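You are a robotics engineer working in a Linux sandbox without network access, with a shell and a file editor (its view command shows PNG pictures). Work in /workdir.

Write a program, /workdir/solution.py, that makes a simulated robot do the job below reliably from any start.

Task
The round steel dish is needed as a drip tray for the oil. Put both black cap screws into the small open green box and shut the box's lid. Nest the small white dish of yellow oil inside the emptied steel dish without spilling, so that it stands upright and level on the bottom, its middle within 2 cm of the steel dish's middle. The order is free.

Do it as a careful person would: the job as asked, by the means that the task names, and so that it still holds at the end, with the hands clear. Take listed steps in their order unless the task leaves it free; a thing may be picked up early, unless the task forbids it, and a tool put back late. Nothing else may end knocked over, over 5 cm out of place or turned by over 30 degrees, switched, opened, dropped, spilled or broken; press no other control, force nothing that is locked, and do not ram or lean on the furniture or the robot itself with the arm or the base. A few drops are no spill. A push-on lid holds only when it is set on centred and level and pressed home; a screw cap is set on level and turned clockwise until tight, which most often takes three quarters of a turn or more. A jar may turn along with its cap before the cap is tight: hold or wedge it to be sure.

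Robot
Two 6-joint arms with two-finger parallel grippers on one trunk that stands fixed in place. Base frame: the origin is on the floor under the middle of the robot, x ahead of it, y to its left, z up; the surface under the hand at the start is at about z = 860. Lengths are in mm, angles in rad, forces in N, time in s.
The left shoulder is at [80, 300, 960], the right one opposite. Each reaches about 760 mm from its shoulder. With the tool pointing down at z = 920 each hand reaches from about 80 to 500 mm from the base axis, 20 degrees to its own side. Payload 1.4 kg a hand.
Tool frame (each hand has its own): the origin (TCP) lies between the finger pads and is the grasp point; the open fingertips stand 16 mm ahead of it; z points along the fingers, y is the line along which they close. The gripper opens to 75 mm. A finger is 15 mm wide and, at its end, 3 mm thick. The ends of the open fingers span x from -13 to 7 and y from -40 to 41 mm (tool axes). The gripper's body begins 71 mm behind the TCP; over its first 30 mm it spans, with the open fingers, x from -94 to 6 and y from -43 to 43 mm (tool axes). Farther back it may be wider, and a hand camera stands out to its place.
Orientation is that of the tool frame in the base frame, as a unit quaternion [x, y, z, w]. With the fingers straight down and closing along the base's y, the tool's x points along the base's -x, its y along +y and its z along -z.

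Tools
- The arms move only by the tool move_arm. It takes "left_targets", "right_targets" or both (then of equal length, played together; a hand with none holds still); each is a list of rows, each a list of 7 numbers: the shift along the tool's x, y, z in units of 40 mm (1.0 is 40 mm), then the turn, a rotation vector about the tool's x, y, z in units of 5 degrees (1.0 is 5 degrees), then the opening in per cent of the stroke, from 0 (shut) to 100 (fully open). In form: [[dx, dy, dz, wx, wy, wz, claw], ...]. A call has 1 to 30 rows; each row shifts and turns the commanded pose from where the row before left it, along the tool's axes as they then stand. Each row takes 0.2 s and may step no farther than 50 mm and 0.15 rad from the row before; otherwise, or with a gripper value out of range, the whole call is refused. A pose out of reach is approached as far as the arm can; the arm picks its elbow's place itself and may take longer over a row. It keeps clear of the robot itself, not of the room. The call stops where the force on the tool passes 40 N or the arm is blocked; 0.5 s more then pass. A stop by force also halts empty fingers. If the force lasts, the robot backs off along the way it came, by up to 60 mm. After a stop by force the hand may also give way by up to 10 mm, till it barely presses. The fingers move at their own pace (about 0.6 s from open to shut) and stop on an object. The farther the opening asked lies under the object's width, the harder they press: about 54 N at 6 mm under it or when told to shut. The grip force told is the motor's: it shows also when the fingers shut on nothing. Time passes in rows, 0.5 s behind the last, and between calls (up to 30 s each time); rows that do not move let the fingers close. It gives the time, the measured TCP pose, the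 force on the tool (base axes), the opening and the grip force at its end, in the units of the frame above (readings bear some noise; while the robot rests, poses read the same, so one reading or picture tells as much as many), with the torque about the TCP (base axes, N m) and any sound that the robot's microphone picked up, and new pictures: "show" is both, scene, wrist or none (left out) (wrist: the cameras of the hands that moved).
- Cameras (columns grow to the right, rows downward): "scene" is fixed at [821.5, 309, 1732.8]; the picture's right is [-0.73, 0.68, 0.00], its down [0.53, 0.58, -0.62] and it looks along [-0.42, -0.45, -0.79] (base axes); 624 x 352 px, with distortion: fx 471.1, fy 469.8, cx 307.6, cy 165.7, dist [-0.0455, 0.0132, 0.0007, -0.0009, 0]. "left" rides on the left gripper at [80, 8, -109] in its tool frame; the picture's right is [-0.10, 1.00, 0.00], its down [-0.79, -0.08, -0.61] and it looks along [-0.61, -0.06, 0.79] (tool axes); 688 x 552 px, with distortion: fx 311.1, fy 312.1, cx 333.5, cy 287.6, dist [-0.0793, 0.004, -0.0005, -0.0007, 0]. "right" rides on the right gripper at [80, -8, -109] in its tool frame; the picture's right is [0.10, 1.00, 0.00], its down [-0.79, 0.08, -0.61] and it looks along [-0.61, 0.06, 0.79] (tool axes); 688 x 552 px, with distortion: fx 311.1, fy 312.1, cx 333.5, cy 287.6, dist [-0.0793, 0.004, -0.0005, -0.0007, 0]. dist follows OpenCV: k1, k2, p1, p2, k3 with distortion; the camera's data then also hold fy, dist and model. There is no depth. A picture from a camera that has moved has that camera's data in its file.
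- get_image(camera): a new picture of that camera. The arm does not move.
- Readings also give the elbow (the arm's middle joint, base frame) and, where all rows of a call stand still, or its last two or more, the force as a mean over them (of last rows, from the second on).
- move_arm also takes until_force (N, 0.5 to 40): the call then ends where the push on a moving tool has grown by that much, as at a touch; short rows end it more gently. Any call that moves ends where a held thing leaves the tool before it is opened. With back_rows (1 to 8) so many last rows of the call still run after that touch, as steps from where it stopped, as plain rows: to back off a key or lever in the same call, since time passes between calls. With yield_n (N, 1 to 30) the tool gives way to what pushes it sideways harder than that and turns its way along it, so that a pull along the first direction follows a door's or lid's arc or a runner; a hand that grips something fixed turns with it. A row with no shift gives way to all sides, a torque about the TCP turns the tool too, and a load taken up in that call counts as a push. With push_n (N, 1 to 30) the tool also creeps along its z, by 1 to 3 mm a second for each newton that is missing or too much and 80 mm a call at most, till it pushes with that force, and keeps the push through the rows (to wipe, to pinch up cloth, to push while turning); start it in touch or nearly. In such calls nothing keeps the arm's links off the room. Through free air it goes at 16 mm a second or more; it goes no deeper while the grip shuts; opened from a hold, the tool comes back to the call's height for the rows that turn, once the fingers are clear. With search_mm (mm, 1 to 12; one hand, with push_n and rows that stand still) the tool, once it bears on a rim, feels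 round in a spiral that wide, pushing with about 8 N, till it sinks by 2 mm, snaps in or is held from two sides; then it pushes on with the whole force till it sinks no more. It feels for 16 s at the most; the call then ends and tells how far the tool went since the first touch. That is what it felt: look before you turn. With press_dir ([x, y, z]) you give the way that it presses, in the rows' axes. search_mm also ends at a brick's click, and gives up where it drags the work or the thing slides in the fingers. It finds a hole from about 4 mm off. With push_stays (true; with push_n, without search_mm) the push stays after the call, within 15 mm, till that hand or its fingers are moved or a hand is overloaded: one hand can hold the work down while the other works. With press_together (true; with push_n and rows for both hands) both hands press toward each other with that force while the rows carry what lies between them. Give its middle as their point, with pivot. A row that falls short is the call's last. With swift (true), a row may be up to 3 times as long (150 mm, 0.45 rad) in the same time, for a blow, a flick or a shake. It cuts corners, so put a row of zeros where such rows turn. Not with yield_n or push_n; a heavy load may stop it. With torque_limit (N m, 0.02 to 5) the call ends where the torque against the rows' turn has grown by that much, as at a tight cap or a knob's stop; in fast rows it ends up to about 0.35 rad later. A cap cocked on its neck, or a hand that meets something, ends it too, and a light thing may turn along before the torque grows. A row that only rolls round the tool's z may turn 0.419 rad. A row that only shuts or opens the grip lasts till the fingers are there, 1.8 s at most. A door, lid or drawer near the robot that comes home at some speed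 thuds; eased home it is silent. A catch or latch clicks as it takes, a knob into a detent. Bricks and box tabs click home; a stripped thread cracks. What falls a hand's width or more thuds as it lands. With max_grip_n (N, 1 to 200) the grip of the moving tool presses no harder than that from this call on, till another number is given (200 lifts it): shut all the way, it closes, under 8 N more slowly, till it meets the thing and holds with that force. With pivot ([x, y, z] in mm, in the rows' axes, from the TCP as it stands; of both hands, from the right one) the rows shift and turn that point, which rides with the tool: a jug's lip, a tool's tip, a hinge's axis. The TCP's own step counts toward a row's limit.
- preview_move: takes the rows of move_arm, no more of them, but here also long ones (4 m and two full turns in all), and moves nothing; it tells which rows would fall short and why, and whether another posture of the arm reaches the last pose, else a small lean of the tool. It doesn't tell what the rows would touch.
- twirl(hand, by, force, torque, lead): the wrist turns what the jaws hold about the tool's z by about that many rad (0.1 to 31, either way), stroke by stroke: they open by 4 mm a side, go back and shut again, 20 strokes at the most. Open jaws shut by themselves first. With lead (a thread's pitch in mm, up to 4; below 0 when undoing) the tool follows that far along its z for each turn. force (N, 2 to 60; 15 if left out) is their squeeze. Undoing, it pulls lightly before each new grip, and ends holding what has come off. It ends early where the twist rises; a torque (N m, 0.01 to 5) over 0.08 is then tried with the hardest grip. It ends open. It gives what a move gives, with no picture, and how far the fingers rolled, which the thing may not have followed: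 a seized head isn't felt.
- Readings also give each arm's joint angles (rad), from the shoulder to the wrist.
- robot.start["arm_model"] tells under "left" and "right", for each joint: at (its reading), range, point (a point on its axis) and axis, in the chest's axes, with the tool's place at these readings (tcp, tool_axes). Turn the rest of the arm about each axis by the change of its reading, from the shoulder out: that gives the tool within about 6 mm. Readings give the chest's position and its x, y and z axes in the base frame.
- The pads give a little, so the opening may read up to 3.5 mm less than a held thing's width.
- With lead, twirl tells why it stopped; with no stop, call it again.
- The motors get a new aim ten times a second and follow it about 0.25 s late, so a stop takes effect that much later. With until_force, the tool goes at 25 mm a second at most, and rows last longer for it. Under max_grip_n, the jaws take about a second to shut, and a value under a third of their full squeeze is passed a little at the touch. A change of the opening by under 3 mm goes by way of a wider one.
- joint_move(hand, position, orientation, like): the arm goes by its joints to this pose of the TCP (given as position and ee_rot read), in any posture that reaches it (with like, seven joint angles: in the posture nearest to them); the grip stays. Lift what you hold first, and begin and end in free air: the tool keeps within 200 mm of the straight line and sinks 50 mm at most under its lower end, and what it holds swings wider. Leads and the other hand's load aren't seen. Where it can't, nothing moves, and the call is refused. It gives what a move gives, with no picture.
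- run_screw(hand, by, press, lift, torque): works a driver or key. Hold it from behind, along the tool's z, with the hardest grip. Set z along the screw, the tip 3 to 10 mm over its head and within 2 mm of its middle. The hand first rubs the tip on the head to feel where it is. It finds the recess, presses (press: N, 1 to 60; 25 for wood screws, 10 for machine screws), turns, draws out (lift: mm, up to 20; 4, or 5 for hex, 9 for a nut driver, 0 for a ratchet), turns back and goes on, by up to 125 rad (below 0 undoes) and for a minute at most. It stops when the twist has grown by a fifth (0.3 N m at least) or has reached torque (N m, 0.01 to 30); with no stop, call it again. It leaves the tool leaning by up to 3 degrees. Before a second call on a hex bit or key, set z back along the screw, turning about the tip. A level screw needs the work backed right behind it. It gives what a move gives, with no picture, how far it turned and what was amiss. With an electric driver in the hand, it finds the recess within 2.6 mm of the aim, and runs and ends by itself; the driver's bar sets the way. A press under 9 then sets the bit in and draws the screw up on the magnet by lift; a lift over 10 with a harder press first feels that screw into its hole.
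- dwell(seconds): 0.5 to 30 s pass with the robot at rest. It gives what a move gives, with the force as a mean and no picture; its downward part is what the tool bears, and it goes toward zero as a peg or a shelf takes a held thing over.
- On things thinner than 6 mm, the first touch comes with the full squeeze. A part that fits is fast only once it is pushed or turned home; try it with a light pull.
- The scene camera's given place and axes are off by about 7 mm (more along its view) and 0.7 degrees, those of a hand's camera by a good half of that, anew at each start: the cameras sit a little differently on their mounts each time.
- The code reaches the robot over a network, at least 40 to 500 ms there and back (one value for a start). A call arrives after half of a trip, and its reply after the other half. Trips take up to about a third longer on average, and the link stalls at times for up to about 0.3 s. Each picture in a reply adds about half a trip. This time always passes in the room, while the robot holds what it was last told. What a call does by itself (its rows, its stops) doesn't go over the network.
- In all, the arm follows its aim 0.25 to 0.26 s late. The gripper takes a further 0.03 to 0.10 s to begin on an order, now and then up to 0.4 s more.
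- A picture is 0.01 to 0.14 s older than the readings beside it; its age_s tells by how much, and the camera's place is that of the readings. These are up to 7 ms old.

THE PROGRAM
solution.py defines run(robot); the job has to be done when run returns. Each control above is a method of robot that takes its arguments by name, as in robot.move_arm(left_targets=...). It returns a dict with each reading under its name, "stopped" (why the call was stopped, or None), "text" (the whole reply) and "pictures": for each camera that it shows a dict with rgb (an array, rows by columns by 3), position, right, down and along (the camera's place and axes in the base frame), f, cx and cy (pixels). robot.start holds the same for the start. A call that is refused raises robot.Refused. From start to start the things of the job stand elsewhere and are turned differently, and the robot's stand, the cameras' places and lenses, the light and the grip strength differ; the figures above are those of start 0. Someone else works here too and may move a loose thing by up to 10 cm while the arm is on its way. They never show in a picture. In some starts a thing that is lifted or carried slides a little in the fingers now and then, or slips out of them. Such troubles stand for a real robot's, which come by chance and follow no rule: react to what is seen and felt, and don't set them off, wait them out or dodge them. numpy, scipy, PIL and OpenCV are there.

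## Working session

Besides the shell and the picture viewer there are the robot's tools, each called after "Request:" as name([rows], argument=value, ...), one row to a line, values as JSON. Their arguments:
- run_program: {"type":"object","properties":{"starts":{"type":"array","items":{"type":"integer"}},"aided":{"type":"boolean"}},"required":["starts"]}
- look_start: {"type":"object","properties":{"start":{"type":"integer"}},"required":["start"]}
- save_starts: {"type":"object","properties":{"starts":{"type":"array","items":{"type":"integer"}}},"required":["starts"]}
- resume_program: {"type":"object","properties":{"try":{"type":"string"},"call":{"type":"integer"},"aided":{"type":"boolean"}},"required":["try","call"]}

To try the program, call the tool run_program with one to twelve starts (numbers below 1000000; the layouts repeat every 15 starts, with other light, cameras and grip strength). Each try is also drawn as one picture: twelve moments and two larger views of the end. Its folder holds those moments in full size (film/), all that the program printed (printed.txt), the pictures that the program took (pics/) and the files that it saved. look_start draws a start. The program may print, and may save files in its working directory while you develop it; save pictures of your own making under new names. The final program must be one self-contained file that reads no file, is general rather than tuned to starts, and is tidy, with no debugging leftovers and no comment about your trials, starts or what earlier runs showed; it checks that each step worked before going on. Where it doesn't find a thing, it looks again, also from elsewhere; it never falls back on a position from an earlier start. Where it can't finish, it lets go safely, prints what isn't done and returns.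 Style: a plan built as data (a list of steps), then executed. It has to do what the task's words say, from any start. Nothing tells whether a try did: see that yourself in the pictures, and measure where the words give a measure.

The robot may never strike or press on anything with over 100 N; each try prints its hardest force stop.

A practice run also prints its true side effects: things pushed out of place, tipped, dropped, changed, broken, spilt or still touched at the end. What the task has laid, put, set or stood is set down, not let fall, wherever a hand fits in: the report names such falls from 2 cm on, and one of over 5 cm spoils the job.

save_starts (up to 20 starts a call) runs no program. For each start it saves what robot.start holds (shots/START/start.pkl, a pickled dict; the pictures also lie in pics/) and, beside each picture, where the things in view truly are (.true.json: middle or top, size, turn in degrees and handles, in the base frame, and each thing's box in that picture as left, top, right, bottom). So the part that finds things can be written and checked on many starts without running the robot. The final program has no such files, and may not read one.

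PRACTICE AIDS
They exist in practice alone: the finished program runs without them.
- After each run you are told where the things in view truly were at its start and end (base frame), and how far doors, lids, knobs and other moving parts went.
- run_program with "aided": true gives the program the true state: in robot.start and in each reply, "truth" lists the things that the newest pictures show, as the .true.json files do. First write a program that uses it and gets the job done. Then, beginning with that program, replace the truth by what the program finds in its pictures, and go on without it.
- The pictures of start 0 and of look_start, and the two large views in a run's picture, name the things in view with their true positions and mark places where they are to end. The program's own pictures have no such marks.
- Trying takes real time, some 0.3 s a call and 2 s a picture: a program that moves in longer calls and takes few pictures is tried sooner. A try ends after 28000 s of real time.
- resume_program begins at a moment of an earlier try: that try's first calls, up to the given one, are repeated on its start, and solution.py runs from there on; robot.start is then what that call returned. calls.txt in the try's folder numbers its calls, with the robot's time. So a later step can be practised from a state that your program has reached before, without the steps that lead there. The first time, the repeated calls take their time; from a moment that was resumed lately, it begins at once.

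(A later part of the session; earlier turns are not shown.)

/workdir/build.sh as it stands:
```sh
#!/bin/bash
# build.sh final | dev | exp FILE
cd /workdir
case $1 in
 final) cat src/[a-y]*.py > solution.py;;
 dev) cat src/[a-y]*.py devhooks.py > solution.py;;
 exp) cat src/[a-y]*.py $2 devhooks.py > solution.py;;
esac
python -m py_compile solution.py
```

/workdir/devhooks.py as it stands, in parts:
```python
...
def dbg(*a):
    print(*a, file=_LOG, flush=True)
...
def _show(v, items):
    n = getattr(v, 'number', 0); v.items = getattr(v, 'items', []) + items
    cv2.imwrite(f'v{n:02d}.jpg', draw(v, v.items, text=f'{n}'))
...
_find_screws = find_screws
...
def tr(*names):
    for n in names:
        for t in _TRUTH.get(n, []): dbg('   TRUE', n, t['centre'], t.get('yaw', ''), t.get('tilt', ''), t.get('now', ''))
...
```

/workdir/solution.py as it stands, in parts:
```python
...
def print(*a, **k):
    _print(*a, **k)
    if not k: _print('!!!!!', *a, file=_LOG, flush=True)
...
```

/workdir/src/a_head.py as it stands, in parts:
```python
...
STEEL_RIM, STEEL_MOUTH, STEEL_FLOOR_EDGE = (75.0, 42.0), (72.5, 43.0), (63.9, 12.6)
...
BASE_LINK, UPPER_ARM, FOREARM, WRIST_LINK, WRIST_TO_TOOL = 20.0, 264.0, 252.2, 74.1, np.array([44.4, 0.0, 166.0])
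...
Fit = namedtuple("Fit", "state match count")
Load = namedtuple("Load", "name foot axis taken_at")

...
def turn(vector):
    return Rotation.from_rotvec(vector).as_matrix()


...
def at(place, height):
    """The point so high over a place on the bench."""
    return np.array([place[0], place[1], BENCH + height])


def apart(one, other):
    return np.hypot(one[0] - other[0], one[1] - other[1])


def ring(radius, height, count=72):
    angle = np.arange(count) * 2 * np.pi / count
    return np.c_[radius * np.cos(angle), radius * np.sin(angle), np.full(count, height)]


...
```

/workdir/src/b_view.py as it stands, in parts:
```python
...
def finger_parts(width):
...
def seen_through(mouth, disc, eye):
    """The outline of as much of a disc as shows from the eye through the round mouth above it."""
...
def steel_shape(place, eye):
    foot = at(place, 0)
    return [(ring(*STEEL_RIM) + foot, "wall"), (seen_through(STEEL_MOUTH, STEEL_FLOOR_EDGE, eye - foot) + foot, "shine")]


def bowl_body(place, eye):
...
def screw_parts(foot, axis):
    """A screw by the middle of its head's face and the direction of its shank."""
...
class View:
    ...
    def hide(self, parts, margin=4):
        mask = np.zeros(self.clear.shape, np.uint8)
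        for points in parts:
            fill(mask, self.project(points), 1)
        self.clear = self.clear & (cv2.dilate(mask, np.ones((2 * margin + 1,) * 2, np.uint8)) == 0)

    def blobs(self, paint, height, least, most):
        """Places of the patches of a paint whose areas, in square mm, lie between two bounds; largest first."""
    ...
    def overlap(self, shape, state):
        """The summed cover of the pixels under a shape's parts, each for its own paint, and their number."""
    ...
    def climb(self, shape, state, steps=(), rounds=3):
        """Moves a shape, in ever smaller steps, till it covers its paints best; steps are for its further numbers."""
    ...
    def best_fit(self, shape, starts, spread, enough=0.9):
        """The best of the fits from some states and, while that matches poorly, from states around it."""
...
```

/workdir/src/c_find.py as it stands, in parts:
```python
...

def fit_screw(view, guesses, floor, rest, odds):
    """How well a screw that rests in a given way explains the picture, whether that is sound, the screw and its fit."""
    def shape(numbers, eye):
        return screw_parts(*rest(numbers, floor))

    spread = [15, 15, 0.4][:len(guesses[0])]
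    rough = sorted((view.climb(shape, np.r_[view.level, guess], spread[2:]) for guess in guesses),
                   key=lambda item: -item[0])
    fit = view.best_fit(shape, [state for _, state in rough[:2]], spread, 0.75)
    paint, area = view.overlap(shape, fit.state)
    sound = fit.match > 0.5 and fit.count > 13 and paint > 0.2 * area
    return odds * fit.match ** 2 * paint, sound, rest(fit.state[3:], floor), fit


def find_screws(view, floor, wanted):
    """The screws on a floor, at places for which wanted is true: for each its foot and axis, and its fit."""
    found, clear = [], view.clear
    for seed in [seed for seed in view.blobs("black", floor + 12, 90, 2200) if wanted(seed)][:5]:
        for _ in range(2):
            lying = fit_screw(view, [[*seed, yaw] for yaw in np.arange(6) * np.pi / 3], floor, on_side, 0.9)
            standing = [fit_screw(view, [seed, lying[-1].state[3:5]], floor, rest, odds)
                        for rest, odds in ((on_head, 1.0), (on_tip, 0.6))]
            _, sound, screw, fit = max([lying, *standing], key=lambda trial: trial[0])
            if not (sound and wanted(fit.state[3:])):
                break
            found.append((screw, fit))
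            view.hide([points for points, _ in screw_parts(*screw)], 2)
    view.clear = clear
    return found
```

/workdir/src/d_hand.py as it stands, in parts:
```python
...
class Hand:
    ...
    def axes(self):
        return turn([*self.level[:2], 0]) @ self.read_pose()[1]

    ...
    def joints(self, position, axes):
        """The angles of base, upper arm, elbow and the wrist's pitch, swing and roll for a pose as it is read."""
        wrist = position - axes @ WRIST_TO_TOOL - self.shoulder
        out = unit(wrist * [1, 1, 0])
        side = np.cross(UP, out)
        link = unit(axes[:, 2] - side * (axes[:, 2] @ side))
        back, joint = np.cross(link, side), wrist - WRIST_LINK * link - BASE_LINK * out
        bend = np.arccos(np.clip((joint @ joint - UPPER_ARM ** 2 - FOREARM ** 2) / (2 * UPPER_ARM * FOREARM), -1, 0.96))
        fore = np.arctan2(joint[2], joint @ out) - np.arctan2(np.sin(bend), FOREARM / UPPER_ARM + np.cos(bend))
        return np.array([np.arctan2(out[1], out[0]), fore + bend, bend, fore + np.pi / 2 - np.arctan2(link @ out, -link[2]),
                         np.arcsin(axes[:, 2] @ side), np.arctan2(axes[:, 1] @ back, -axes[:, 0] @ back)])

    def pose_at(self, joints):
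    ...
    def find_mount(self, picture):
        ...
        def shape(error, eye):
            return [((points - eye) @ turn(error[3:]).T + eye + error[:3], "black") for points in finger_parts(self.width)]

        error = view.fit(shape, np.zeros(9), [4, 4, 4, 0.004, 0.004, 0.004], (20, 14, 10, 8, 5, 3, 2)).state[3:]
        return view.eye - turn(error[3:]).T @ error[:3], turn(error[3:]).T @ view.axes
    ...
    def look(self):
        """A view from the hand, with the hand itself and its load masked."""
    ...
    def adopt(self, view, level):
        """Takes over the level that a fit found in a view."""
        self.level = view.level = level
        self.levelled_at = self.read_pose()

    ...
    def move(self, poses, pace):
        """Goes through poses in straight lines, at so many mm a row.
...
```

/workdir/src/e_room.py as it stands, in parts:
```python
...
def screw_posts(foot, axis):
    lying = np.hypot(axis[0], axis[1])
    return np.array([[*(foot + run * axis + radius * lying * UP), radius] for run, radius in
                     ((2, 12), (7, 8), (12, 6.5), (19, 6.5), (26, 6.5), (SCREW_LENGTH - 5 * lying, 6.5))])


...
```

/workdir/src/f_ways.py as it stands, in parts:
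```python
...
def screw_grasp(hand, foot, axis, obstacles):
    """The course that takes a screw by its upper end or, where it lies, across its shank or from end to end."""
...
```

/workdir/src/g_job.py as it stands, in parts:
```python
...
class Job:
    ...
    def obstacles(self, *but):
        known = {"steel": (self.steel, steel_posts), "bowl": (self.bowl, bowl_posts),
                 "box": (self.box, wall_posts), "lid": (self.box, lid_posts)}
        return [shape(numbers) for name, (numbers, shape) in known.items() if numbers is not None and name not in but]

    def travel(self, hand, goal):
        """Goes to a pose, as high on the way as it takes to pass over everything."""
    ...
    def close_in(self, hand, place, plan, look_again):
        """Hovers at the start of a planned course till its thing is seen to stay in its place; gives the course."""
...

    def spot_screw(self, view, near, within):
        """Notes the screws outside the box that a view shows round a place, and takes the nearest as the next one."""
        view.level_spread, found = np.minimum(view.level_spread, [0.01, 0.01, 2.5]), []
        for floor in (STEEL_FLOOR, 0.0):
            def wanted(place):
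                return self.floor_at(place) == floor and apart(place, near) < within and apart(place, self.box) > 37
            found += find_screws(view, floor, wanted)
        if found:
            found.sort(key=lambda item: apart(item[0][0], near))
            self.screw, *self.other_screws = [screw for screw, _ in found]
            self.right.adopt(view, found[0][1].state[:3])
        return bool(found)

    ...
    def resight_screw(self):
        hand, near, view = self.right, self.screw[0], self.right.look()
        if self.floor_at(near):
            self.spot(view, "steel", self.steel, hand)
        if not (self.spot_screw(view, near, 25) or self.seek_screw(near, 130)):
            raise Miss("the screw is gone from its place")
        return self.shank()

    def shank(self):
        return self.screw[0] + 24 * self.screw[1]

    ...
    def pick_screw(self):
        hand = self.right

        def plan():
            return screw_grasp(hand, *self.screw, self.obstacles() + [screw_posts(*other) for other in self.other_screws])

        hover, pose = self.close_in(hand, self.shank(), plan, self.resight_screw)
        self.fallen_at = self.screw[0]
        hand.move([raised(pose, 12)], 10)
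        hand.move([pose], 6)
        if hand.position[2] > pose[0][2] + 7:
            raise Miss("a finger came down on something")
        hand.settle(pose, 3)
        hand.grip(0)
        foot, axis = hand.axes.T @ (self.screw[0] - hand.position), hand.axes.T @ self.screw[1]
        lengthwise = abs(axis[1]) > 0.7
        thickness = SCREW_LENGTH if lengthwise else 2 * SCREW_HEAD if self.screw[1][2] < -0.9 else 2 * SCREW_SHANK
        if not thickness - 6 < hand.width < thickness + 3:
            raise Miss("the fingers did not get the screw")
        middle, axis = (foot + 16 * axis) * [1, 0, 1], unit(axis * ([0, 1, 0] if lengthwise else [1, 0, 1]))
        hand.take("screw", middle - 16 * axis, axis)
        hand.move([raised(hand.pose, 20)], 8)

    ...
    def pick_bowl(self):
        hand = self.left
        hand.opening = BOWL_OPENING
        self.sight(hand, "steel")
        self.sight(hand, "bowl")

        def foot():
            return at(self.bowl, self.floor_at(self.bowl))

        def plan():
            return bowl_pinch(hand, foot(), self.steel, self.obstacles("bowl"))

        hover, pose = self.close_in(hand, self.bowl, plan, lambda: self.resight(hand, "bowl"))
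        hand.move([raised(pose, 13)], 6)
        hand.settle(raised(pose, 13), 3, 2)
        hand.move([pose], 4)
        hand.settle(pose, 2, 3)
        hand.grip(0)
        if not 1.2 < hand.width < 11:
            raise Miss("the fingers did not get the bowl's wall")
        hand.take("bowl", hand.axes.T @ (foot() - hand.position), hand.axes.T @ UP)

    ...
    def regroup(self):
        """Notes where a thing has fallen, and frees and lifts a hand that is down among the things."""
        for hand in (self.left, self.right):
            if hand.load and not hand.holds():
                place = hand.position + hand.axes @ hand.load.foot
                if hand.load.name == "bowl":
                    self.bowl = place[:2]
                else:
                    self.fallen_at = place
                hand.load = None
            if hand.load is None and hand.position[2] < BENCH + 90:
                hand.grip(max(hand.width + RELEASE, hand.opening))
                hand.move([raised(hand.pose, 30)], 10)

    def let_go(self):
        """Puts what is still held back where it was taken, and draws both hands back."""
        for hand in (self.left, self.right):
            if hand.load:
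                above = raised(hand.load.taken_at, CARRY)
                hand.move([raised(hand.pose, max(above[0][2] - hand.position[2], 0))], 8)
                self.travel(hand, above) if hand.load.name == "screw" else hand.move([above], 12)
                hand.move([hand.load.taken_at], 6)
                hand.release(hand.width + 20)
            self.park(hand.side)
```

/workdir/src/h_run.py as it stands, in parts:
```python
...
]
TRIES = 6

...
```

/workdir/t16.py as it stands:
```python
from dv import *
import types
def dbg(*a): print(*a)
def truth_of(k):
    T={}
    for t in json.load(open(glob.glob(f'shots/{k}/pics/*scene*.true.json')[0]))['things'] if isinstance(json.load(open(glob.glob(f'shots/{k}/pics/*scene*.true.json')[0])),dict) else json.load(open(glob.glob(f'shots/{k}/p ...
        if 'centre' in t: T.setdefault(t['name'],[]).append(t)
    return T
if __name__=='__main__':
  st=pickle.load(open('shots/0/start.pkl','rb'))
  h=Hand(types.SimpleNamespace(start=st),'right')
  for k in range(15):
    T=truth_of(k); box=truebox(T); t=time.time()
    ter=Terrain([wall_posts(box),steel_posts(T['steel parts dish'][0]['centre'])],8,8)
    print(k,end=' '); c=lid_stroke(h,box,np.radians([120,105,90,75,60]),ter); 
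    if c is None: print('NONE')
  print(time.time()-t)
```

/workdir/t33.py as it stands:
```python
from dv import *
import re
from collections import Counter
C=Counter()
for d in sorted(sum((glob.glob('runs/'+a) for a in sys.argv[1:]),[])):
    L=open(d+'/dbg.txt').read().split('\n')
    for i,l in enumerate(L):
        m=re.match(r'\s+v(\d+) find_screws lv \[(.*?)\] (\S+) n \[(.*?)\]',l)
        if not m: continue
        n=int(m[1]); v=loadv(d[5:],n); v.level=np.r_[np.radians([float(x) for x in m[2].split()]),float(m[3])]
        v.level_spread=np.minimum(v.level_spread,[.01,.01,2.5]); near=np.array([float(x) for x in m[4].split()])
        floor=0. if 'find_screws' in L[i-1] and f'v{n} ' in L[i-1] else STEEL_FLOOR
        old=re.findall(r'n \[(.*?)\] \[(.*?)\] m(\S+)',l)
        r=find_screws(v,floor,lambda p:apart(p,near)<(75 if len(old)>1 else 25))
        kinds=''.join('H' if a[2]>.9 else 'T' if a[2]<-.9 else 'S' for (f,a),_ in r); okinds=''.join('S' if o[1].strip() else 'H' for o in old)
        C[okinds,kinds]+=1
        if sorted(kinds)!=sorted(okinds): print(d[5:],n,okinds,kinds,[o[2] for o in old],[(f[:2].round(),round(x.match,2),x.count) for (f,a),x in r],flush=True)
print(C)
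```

View /workdir/pics/a.png

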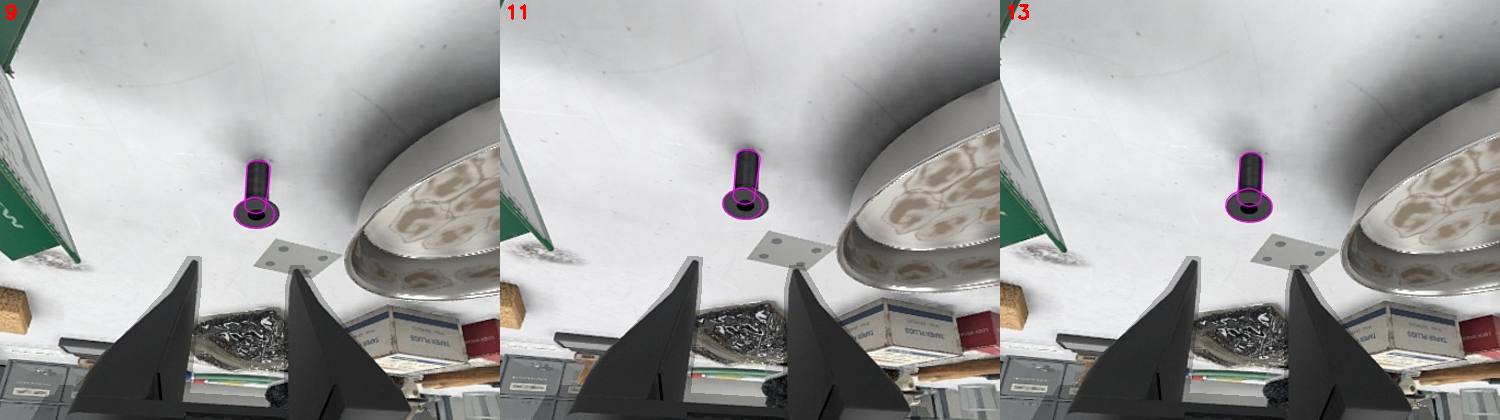

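```bash
cd /workdir && python - <<'E'
p='src/a_head.py'; s=open(p).read()
s=s.replace('''Load = namedtuple(''','''Screw = namedtuple("Screw", "foot axis rest fit score sound")
Load = namedtuple(''')
open(p,'w').write(s)
p='src/c_find.py'; s=open(p).read()
old=s[s.index("def fit_screw("):]
new='''def fit_screw(view, guesses, floor, rest):
    """The screw, resting in a given way on a floor, that explains the picture best."""
    def shape(numbers, eye):
        return screw_parts(*rest(numbers, floor))

    spread = [15, 15, 0.4][:len(guesses[0])]
    rough = sorted((view.climb(shape, np.r_[view.level, guess], spread[2:]) for guess in guesses),
                   key=lambda item: -item[0])
    fit = view.best_fit(shape, [state for _, state in rough[:2]], spread, 0.75)
    paint, area = view.overlap(shape, fit.state)
    sound = fit.match > 0.5 and fit.count > 13 and paint > 0.2 * area
    return Screw(*rest(fit.state[3:], floor), rest, fit, fit.match ** 2 * paint, sound)


def find_screws(view, floor, wanted, likely):
    """The screws on a floor, at places for which wanted is true; in doubt they rest in the likely way."""
    found, clear = [], view.clear
    for seed in [seed for seed in view.blobs("black", floor + 12, 90, 2200) if wanted(seed)][:5]:
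        for _ in range(2):
            lying = fit_screw(view, [[*seed, yaw] for yaw in np.arange(6) * np.pi / 3], floor, on_side)
            standing = [fit_screw(view, [seed, lying.fit.state[3:5]], floor, rest) for rest in (on_head, on_tip)]
            screw = max([lying, *standing], key=lambda screw: screw.score * (1.5 if screw.rest is likely else 1))
            if not (screw.sound and wanted(screw.foot)):
                break
            found.append(screw)
            view.hide([points for points, _ in screw_parts(screw.foot, screw.axis)], 2)
    view.clear = clear
    return found
'''
s=s.replace(old,new); open(p,'w').write(s)

p='src/g_job.py'; s=open(p).read()
s=s.replace("def spot_screw(self, view, near, within):","def spot_screw(self, view, near, within, likely=on_head):")
s=s.replace("find_screws(view, floor, wanted)","find_screws(view, floor, wanted, likely)")
old=s[s.index("            found.sort(key=lambda item"):s.index("        return bool(found)")]
s=s.replace(old,'''            self.screw, *self.other_screws = sorted(found, key=lambda screw: apart(screw.foot, near))
            self.right.adopt(view, self.screw.fit.state[:3])
''')
s=s.replace("hand, near, view = self.right, self.screw[0], self.right.look()","hand, near, view = self.right, self.screw.foot, self.right.look()")
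s=s.replace("self.spot_screw(view, near, 25) or","self.spot_screw(view, near, 25, self.screw.rest) or")
s=s.replace("return self.screw[0] + 24 * self.screw[1]","return self.screw.foot + 24 * self.screw.axis")
s=s.replace('''            return screw_grasp(hand, *self.screw, self.obstacles() + [screw_posts(*other) for other in self.other_screws])
''','''            others = [screw_posts(other.foot, other.axis) for other in self.other_screws]
            return screw_grasp(hand, self.screw.foot, self.screw.axis, self.obstacles() + others)
''')
s=s.replace("self.fallen_at = self.screw[0]","self.fallen_at = self.screw.foot")
s=s.replace("hand.axes.T @ (self.screw[0] - hand.position), hand.axes.T @ self.screw[1]","hand.axes.T @ (self.screw.foot - hand.position), hand.axes.T @ self.screw.axis")
s=s.replace("if self.screw[1][2] < -0.9 else","if self.screw.rest is on_tip else")
assert 'screw[' not in s
open(p,'w').write(s)

p='devhooks.py'; s=open(p).read()
old=s[s.index("def find_screws(view, floor, wanted):"):s.index("def tr(")]
s=s.replace(old,'''def find_screws(view, floor, wanted, likely):
    r = _find_screws(view, floor, wanted, likely)
    dbg(f"  v{getattr(view, 'number', 0)} find_screws", *[f"lv {np.degrees(x.state[:2])} {x.state[2]:.1f} n {x.state[3:5]} {np.degrees(x.state[5:])} m{x.match:.2f}/{x.count} {s.rest.__name__}" for s in r for x in [s.fit]] or ['NONE'])
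    _show(view, [((lambda n, e, s=s: screw_parts(s.foot, s.axis)), s.fit.state) for s in r])
    return r
''')
open(p,'w').write(s)
p='t33.py'; s=open(p).read()
s=s.replace("else 25))","else 25),on_head)\n        r=[((x.foot,x.axis),x.fit) for x in r]")
open(p,'w').write(s)
E
./build.sh dev; grep -n "screw" mock.py | head -30;  time (python t33.py '022*' > o3.txt & python t33.py '024*' '017*' '016*' > o4.txt; wait; cat o3.txt o4.txt | grep -v "S T")
```

```text
11:        T=truth_of(k); s.box=truebox(T); s.steel=np.array(T['steel parts dish'][0]['centre'][:2]); s.bowl=np.array(T['dish of linseed oil'][0]['centre'][:2]); s.screws=[np.array(x['centre'][:2]) for x in T['cap screw']]; s.n=0
20:            near=[x for x in s.screws if apart(x,p)<25 and p[2]<930]
21:            if near and n=='right': s.screws=[x for x in s.screws if x is not near[0]]; w=11
33:    G['find_screws']=lambda v,floor,wanted:[F(v,x) for x in r.screws if wanted(x)]
38:        c=f(hand,*a); p,A=c[-1]; print(name[-5:],'%.0f'%np.degrees(np.arccos(-A[2,2])),('f%.0f'%(p[2]+(screw_points(*a[1])@A.T)[:,2].min()-862)) if name=='screw_seat' else '',end='| '); return c
40:for n in ('screw_grasp','screw_seat','lid_stroke','bowl_pinch'): _plan(n)
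Counter({('H', 'H'): 36, ('HH', 'HH'): 10})
017_start4 7 HH H ['0.91/85', '0.78/18'] [(array([583.,  36.]), 0.91, 85)]
Counter({('H', 'H'): 47, ('HH', 'HH'): 16, ('S', 'T'): 14, ('S', 'S'): 4, ('HH', 'H'): 1, ('SS', 'T'): 1})
real	1m34.448s
user	2m19.979s
sys	0m0.714s
```

```bash
cd /workdir && sed -n 28,36p mock.py; sed -i "s/G\['find_screws'\]=lambda v,floor,wanted:\[F(v,x) for x in r.screws if wanted(x)\]/G['find_screws']=lambda v,floor,wanted,likely:[Screw(*on_head(x,floor),on_head,F(v,x),1,True) for x in r.screws if wanted(x)]/" mock.py; ./build.sh final; awk 'length>120{print FILENAME":"FNR": "length}' src/*.py; python - <<'E'
import ast,re,collections
s=open('/workdir/solution.py').read(); t=ast.parse(s)
names=collections.Counter(re.findall(r'[A-Za-z_]\w*',s))
defs=set()
for n in ast.walk(t):
    if isinstance(n,(ast.FunctionDef,ast.ClassDef)): defs.add(n.name)
    if isinstance(n,ast.Name) and isinstance(n.ctx,ast.Store): defs.add(n.id)
    if isinstance(n,ast.alias): defs.add((n.asname or n.name))
    if isinstance(n,ast.Attribute) and isinstance(n.ctx,ast.Store): defs.add(n.attr)
print([d for d in defs if names[d]<2])
for f in ast.walk(t):
    if isinstance(f,ast.FunctionDef):
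        st={n.id for n in ast.walk(f) if isinstance(n,ast.Name) and isinstance(n.ctx,ast.Store)}|{a.arg for a in f.args.args}
        ld={n.id for n in ast.walk(f) if isinstance(n,ast.Name) and isinstance(n.ctx,ast.Load)}
        if st-ld-{'_','self'}: print(f.name,st-ld)
E
python -m pyflakes solution.py 2>&1 | head -3; python -m pycodestyle --version 2>&1 | head -1
```

```text
def test(k,edit=None):
    r=R(k); F=lambda v,x:Fit(np.r_[v.level,x],1,99)
    if edit: edit(r)
    G['find_steel']=lambda v,near=None:F(v,r.steel); G['find_bowl']=lambda v,near=None:F(v,r.bowl)
    G['find_box']=lambda v,near=None,angles=():F(v,r.box if near is None else np.r_[r.box[:3],angles[0]])
    G['find_screws']=lambda v,floor,wanted:[F(v,x) for x in r.screws if wanted(x)]
    t=time.time(); G['run'](r); print(k,'t %.0f pics %d cpu %.0f'%(r.t,r.n,time.time()-t))
def _plan(name):
    f=G[name]
src/b_view.py:25: 121
src/d_hand.py:94: 124
src/d_hand.py:124: 123
[]
shape {'eye'}
pick_screw {'hover'}
pick_bowl {'hover'}
python3.13: No module named pyflakes
python3.13: No module named pycodestyle
```

```bash
cd /workdir && python - <<'E'
def edit(p,*pairs):
    s=open(p).read()
    for a,b in pairs:
        assert a in s,(p,a); s=s.replace(a,b)
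    open(p,'w').write(s)
edit('src/b_view.py',('''    foot = at(place, 0)
    return [(ring(*STEEL_RIM) + foot, "wall"), (seen_through(STEEL_MOUTH, STEEL_FLOOR_EDGE, eye - foot) + foot, "shine")]
''','''    foot = at(place, 0)
    return [(ring(*STEEL_RIM) + foot, "wall"),
            (seen_through(STEEL_MOUTH, STEEL_FLOOR_EDGE, eye - foot) + foot, "shine")]
'''))
edit('src/d_hand.py',('''        bend = np.arccos(np.clip((joint @ joint - UPPER_ARM ** 2 - FOREARM ** 2) / (2 * UPPER_ARM * FOREARM), -1, 0.96))
''','''        stretch = (joint @ joint - UPPER_ARM ** 2 - FOREARM ** 2) / (2 * UPPER_ARM * FOREARM)
        bend = np.arccos(np.clip(stretch, -1, 0.96))
'''),('''        return np.array([np.arctan2(out[1], out[0]), fore + bend, bend, fore + np.pi / 2 - np.arctan2(link @ out, -link[2]),
                         np.arcsin(axes[:, 2] @ side), np.arctan2(axes[:, 1] @ back, -axes[:, 0] @ back)])
''','''        pitch = fore + np.pi / 2 - np.arctan2(link @ out, -link[2])
        swing, roll = np.arcsin(axes[:, 2] @ side), np.arctan2(axes[:, 1] @ back, -axes[:, 0] @ back)
        return np.array([np.arctan2(out[1], out[0]), fore + bend, bend, pitch, swing, roll])
'''),('''            return [((points - eye) @ turn(error[3:]).T + eye + error[:3], "black") for points in finger_parts(self.width)]
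''','''            return [((points - eye) @ turn(error[3:]).T + eye + error[:3], "black")
                    for points in finger_parts(self.width)]
'''))
edit('src/g_job.py',("hover, pose = self.close_in(hand, self.shank()","_, pose = self.close_in(hand, self.shank()"),
 ("hover, pose = self.close_in(hand, self.bowl","_, pose = self.close_in(hand, self.bowl"),
 ('''                self.travel(hand, above) if hand.load.name == "screw" else hand.move([above], 12)
''','''                if hand.load.name == "bowl":
                    hand.move([above], 12)
                else:
                    self.travel(hand, above)
'''))
edit('src/h_run.py',("TRIES = 6","TRIES = 8"))
open('build.sh','w').write('''#!/bin/bash
# build.sh final | dev | exp FILE
cd /workdir
python - <<'P' > solution.py
import glob
print("\\n\\n\\n".join(open(f).read().strip("\\n") for f in sorted(glob.glob("src/[a-y]*.py"))))
P
case $1 in
 dev) cat devhooks.py >> solution.py;;
 exp) cat $2 devhooks.py >> solution.py;;
esac
python -m py_compile solution.py
''')
E
./build.sh final; awk 'length>120{print FILENAME":"FNR": "length}' solution.py; grep -n -B3 -A2 "^# -------" solution.py | head -60; time python mock.py
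```

```text
75-    return np.array([[x, y, z] for x in xs for y in ys for z in zs], float)
76-
77-
78:# ---------------------------------------------------------------- shapes
79-# A shape turns a thing's numbers into convex parts, (corner points, paint), from the back to the front.
80-
--
158-    return body + [(flap, "green")] + top if box[3] > 0.2 else body + top
159-
160-
161:# ---------------------------------------------------------------- pictures
162-
163-class View:
--
398-    cv2.fillConvexPoly(canvas, np.round(hull * 16).astype(np.int32), int(value), shift=4)
399-
400-
401:# ---------------------------------------------------------------- finding the things
402-# Each finder gives the best fit of its thing, near a place if that is given, or None.
403-
--
501-    return found
502-
503-
504:# ---------------------------------------------------------------- the hands
505-# A pose is a position and a matrix whose columns are the tool's axes.
506-
--
714-        self.grip(opening)
715-
716-
717:# ---------------------------------------------------------------- keeping clear
718-# An obstacle is a list of posts: x, y, top and radius.
719-
--
772-        return pose[0][2] >= self.lowest(pose[0], points @ pose[1].T)
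773-
774-
775:# ---------------------------------------------------------------- choosing how to touch the things
776-# A course is a list of poses; in the first of them the hand hovers and takes its last look.
777-
--
911-    return [raised(pose, 30), pose]
912-
913-
914:# ---------------------------------------------------------------- the job
915-
916-class Job:
grasp 29 | _seat 34 f2| grasp 34 | _seat 34 f1| troke 37 | troke 20 | pinch 23 | The job is done.
0 t 127 pics 21 cpu 19
grasp 34 | _seat 32 f2| grasp 37 | _seat 17 f4| troke 29 | troke 14 | pinch 43 | The job is done.
1 t 122 pics 21 cpu 18
grasp 34 | _seat 32 f8| grasp 37 | _seat 34 f4| troke 72 | troke 40 | pinch 43 | The job is done.
2 t 125 pics 21 cpu 17
grasp 23 | _seat 37 f3| grasp 29 | _seat 17 f4| troke 72 | troke 26 | pinch 28 | The job is done.
3 t 126 pics 21 cpu 16
grasp 37 | _seat 49 f12| grasp 43 | _seat 49 f14| troke 77 | troke 54 | pinch 32 | The job is done.
4 t 121 pics 21 cpu 27
grasp 34 | _seat 34 f4| grasp 37 | _seat 26 f4| troke 32 | troke 20 | pinch 43 | The job is done.
5 t 120 pics 21 cpu 17
grasp 20 | _seat 46 f15| grasp 23 | _seat 49 f15| troke 57 | troke 46 | pinch 38 | The job is done.
6 t 120 pics 21 cpu 15
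grasp 20 | _seat 29 f2| grasp 23 | _seat 11 f4| troke 37 | troke 17 | pinch 38 | The job is done.
7 t 120 pics 21 cpu 17
grasp 34 | _seat 40 f5| grasp 37 | _seat 34 f2| troke 34 | troke 29 | pinch 43 | The job is done.
8 t 127 pics 21 cpu 15
grasp 29 | _seat 63 f32| grasp 34 | _seat 63 f34| troke 54 | troke 52 | pinch 48 | The job is done.
9 t 126 pics 21 cpu 13
grasp 34 | _seat 37 f1| grasp 37 | _seat 20 f3| troke 66 | troke 26 | pinch 43 | The job is done.
10 t 130 pics 21 cpu 15
grasp 17 | _seat 14 f3| grasp 20 | _seat 20 f7| troke 32 | troke 26 | pinch 20 | The job is done.
11 t 125 pics 21 cpu 14
grasp 54 | _seat 29 f23| grasp 60 | _seat 32 f4| troke 54 | troke 23 | pinch 38 | The job is done.
12 t 128 pics 21 cpu 14
grasp 34 | _seat 43 f9| grasp 37 | _seat 32 f10| troke 49 | troke 37 | pinch 43 | The job is done.
13 t 123 pics 21 cpu 14
grasp 17 | _seat 29 f1| grasp 20 | _seat 23 f5| troke 32 | troke 23 | pinch 23 | The job is done.
14 t 123 pics 21 cpu 13
real	4m2.958s
user	3m54.990s
sys	0m11.022s
```

```bash
cd /workdir && cp solution.py final_v2.py
```

```text
(no output)
```

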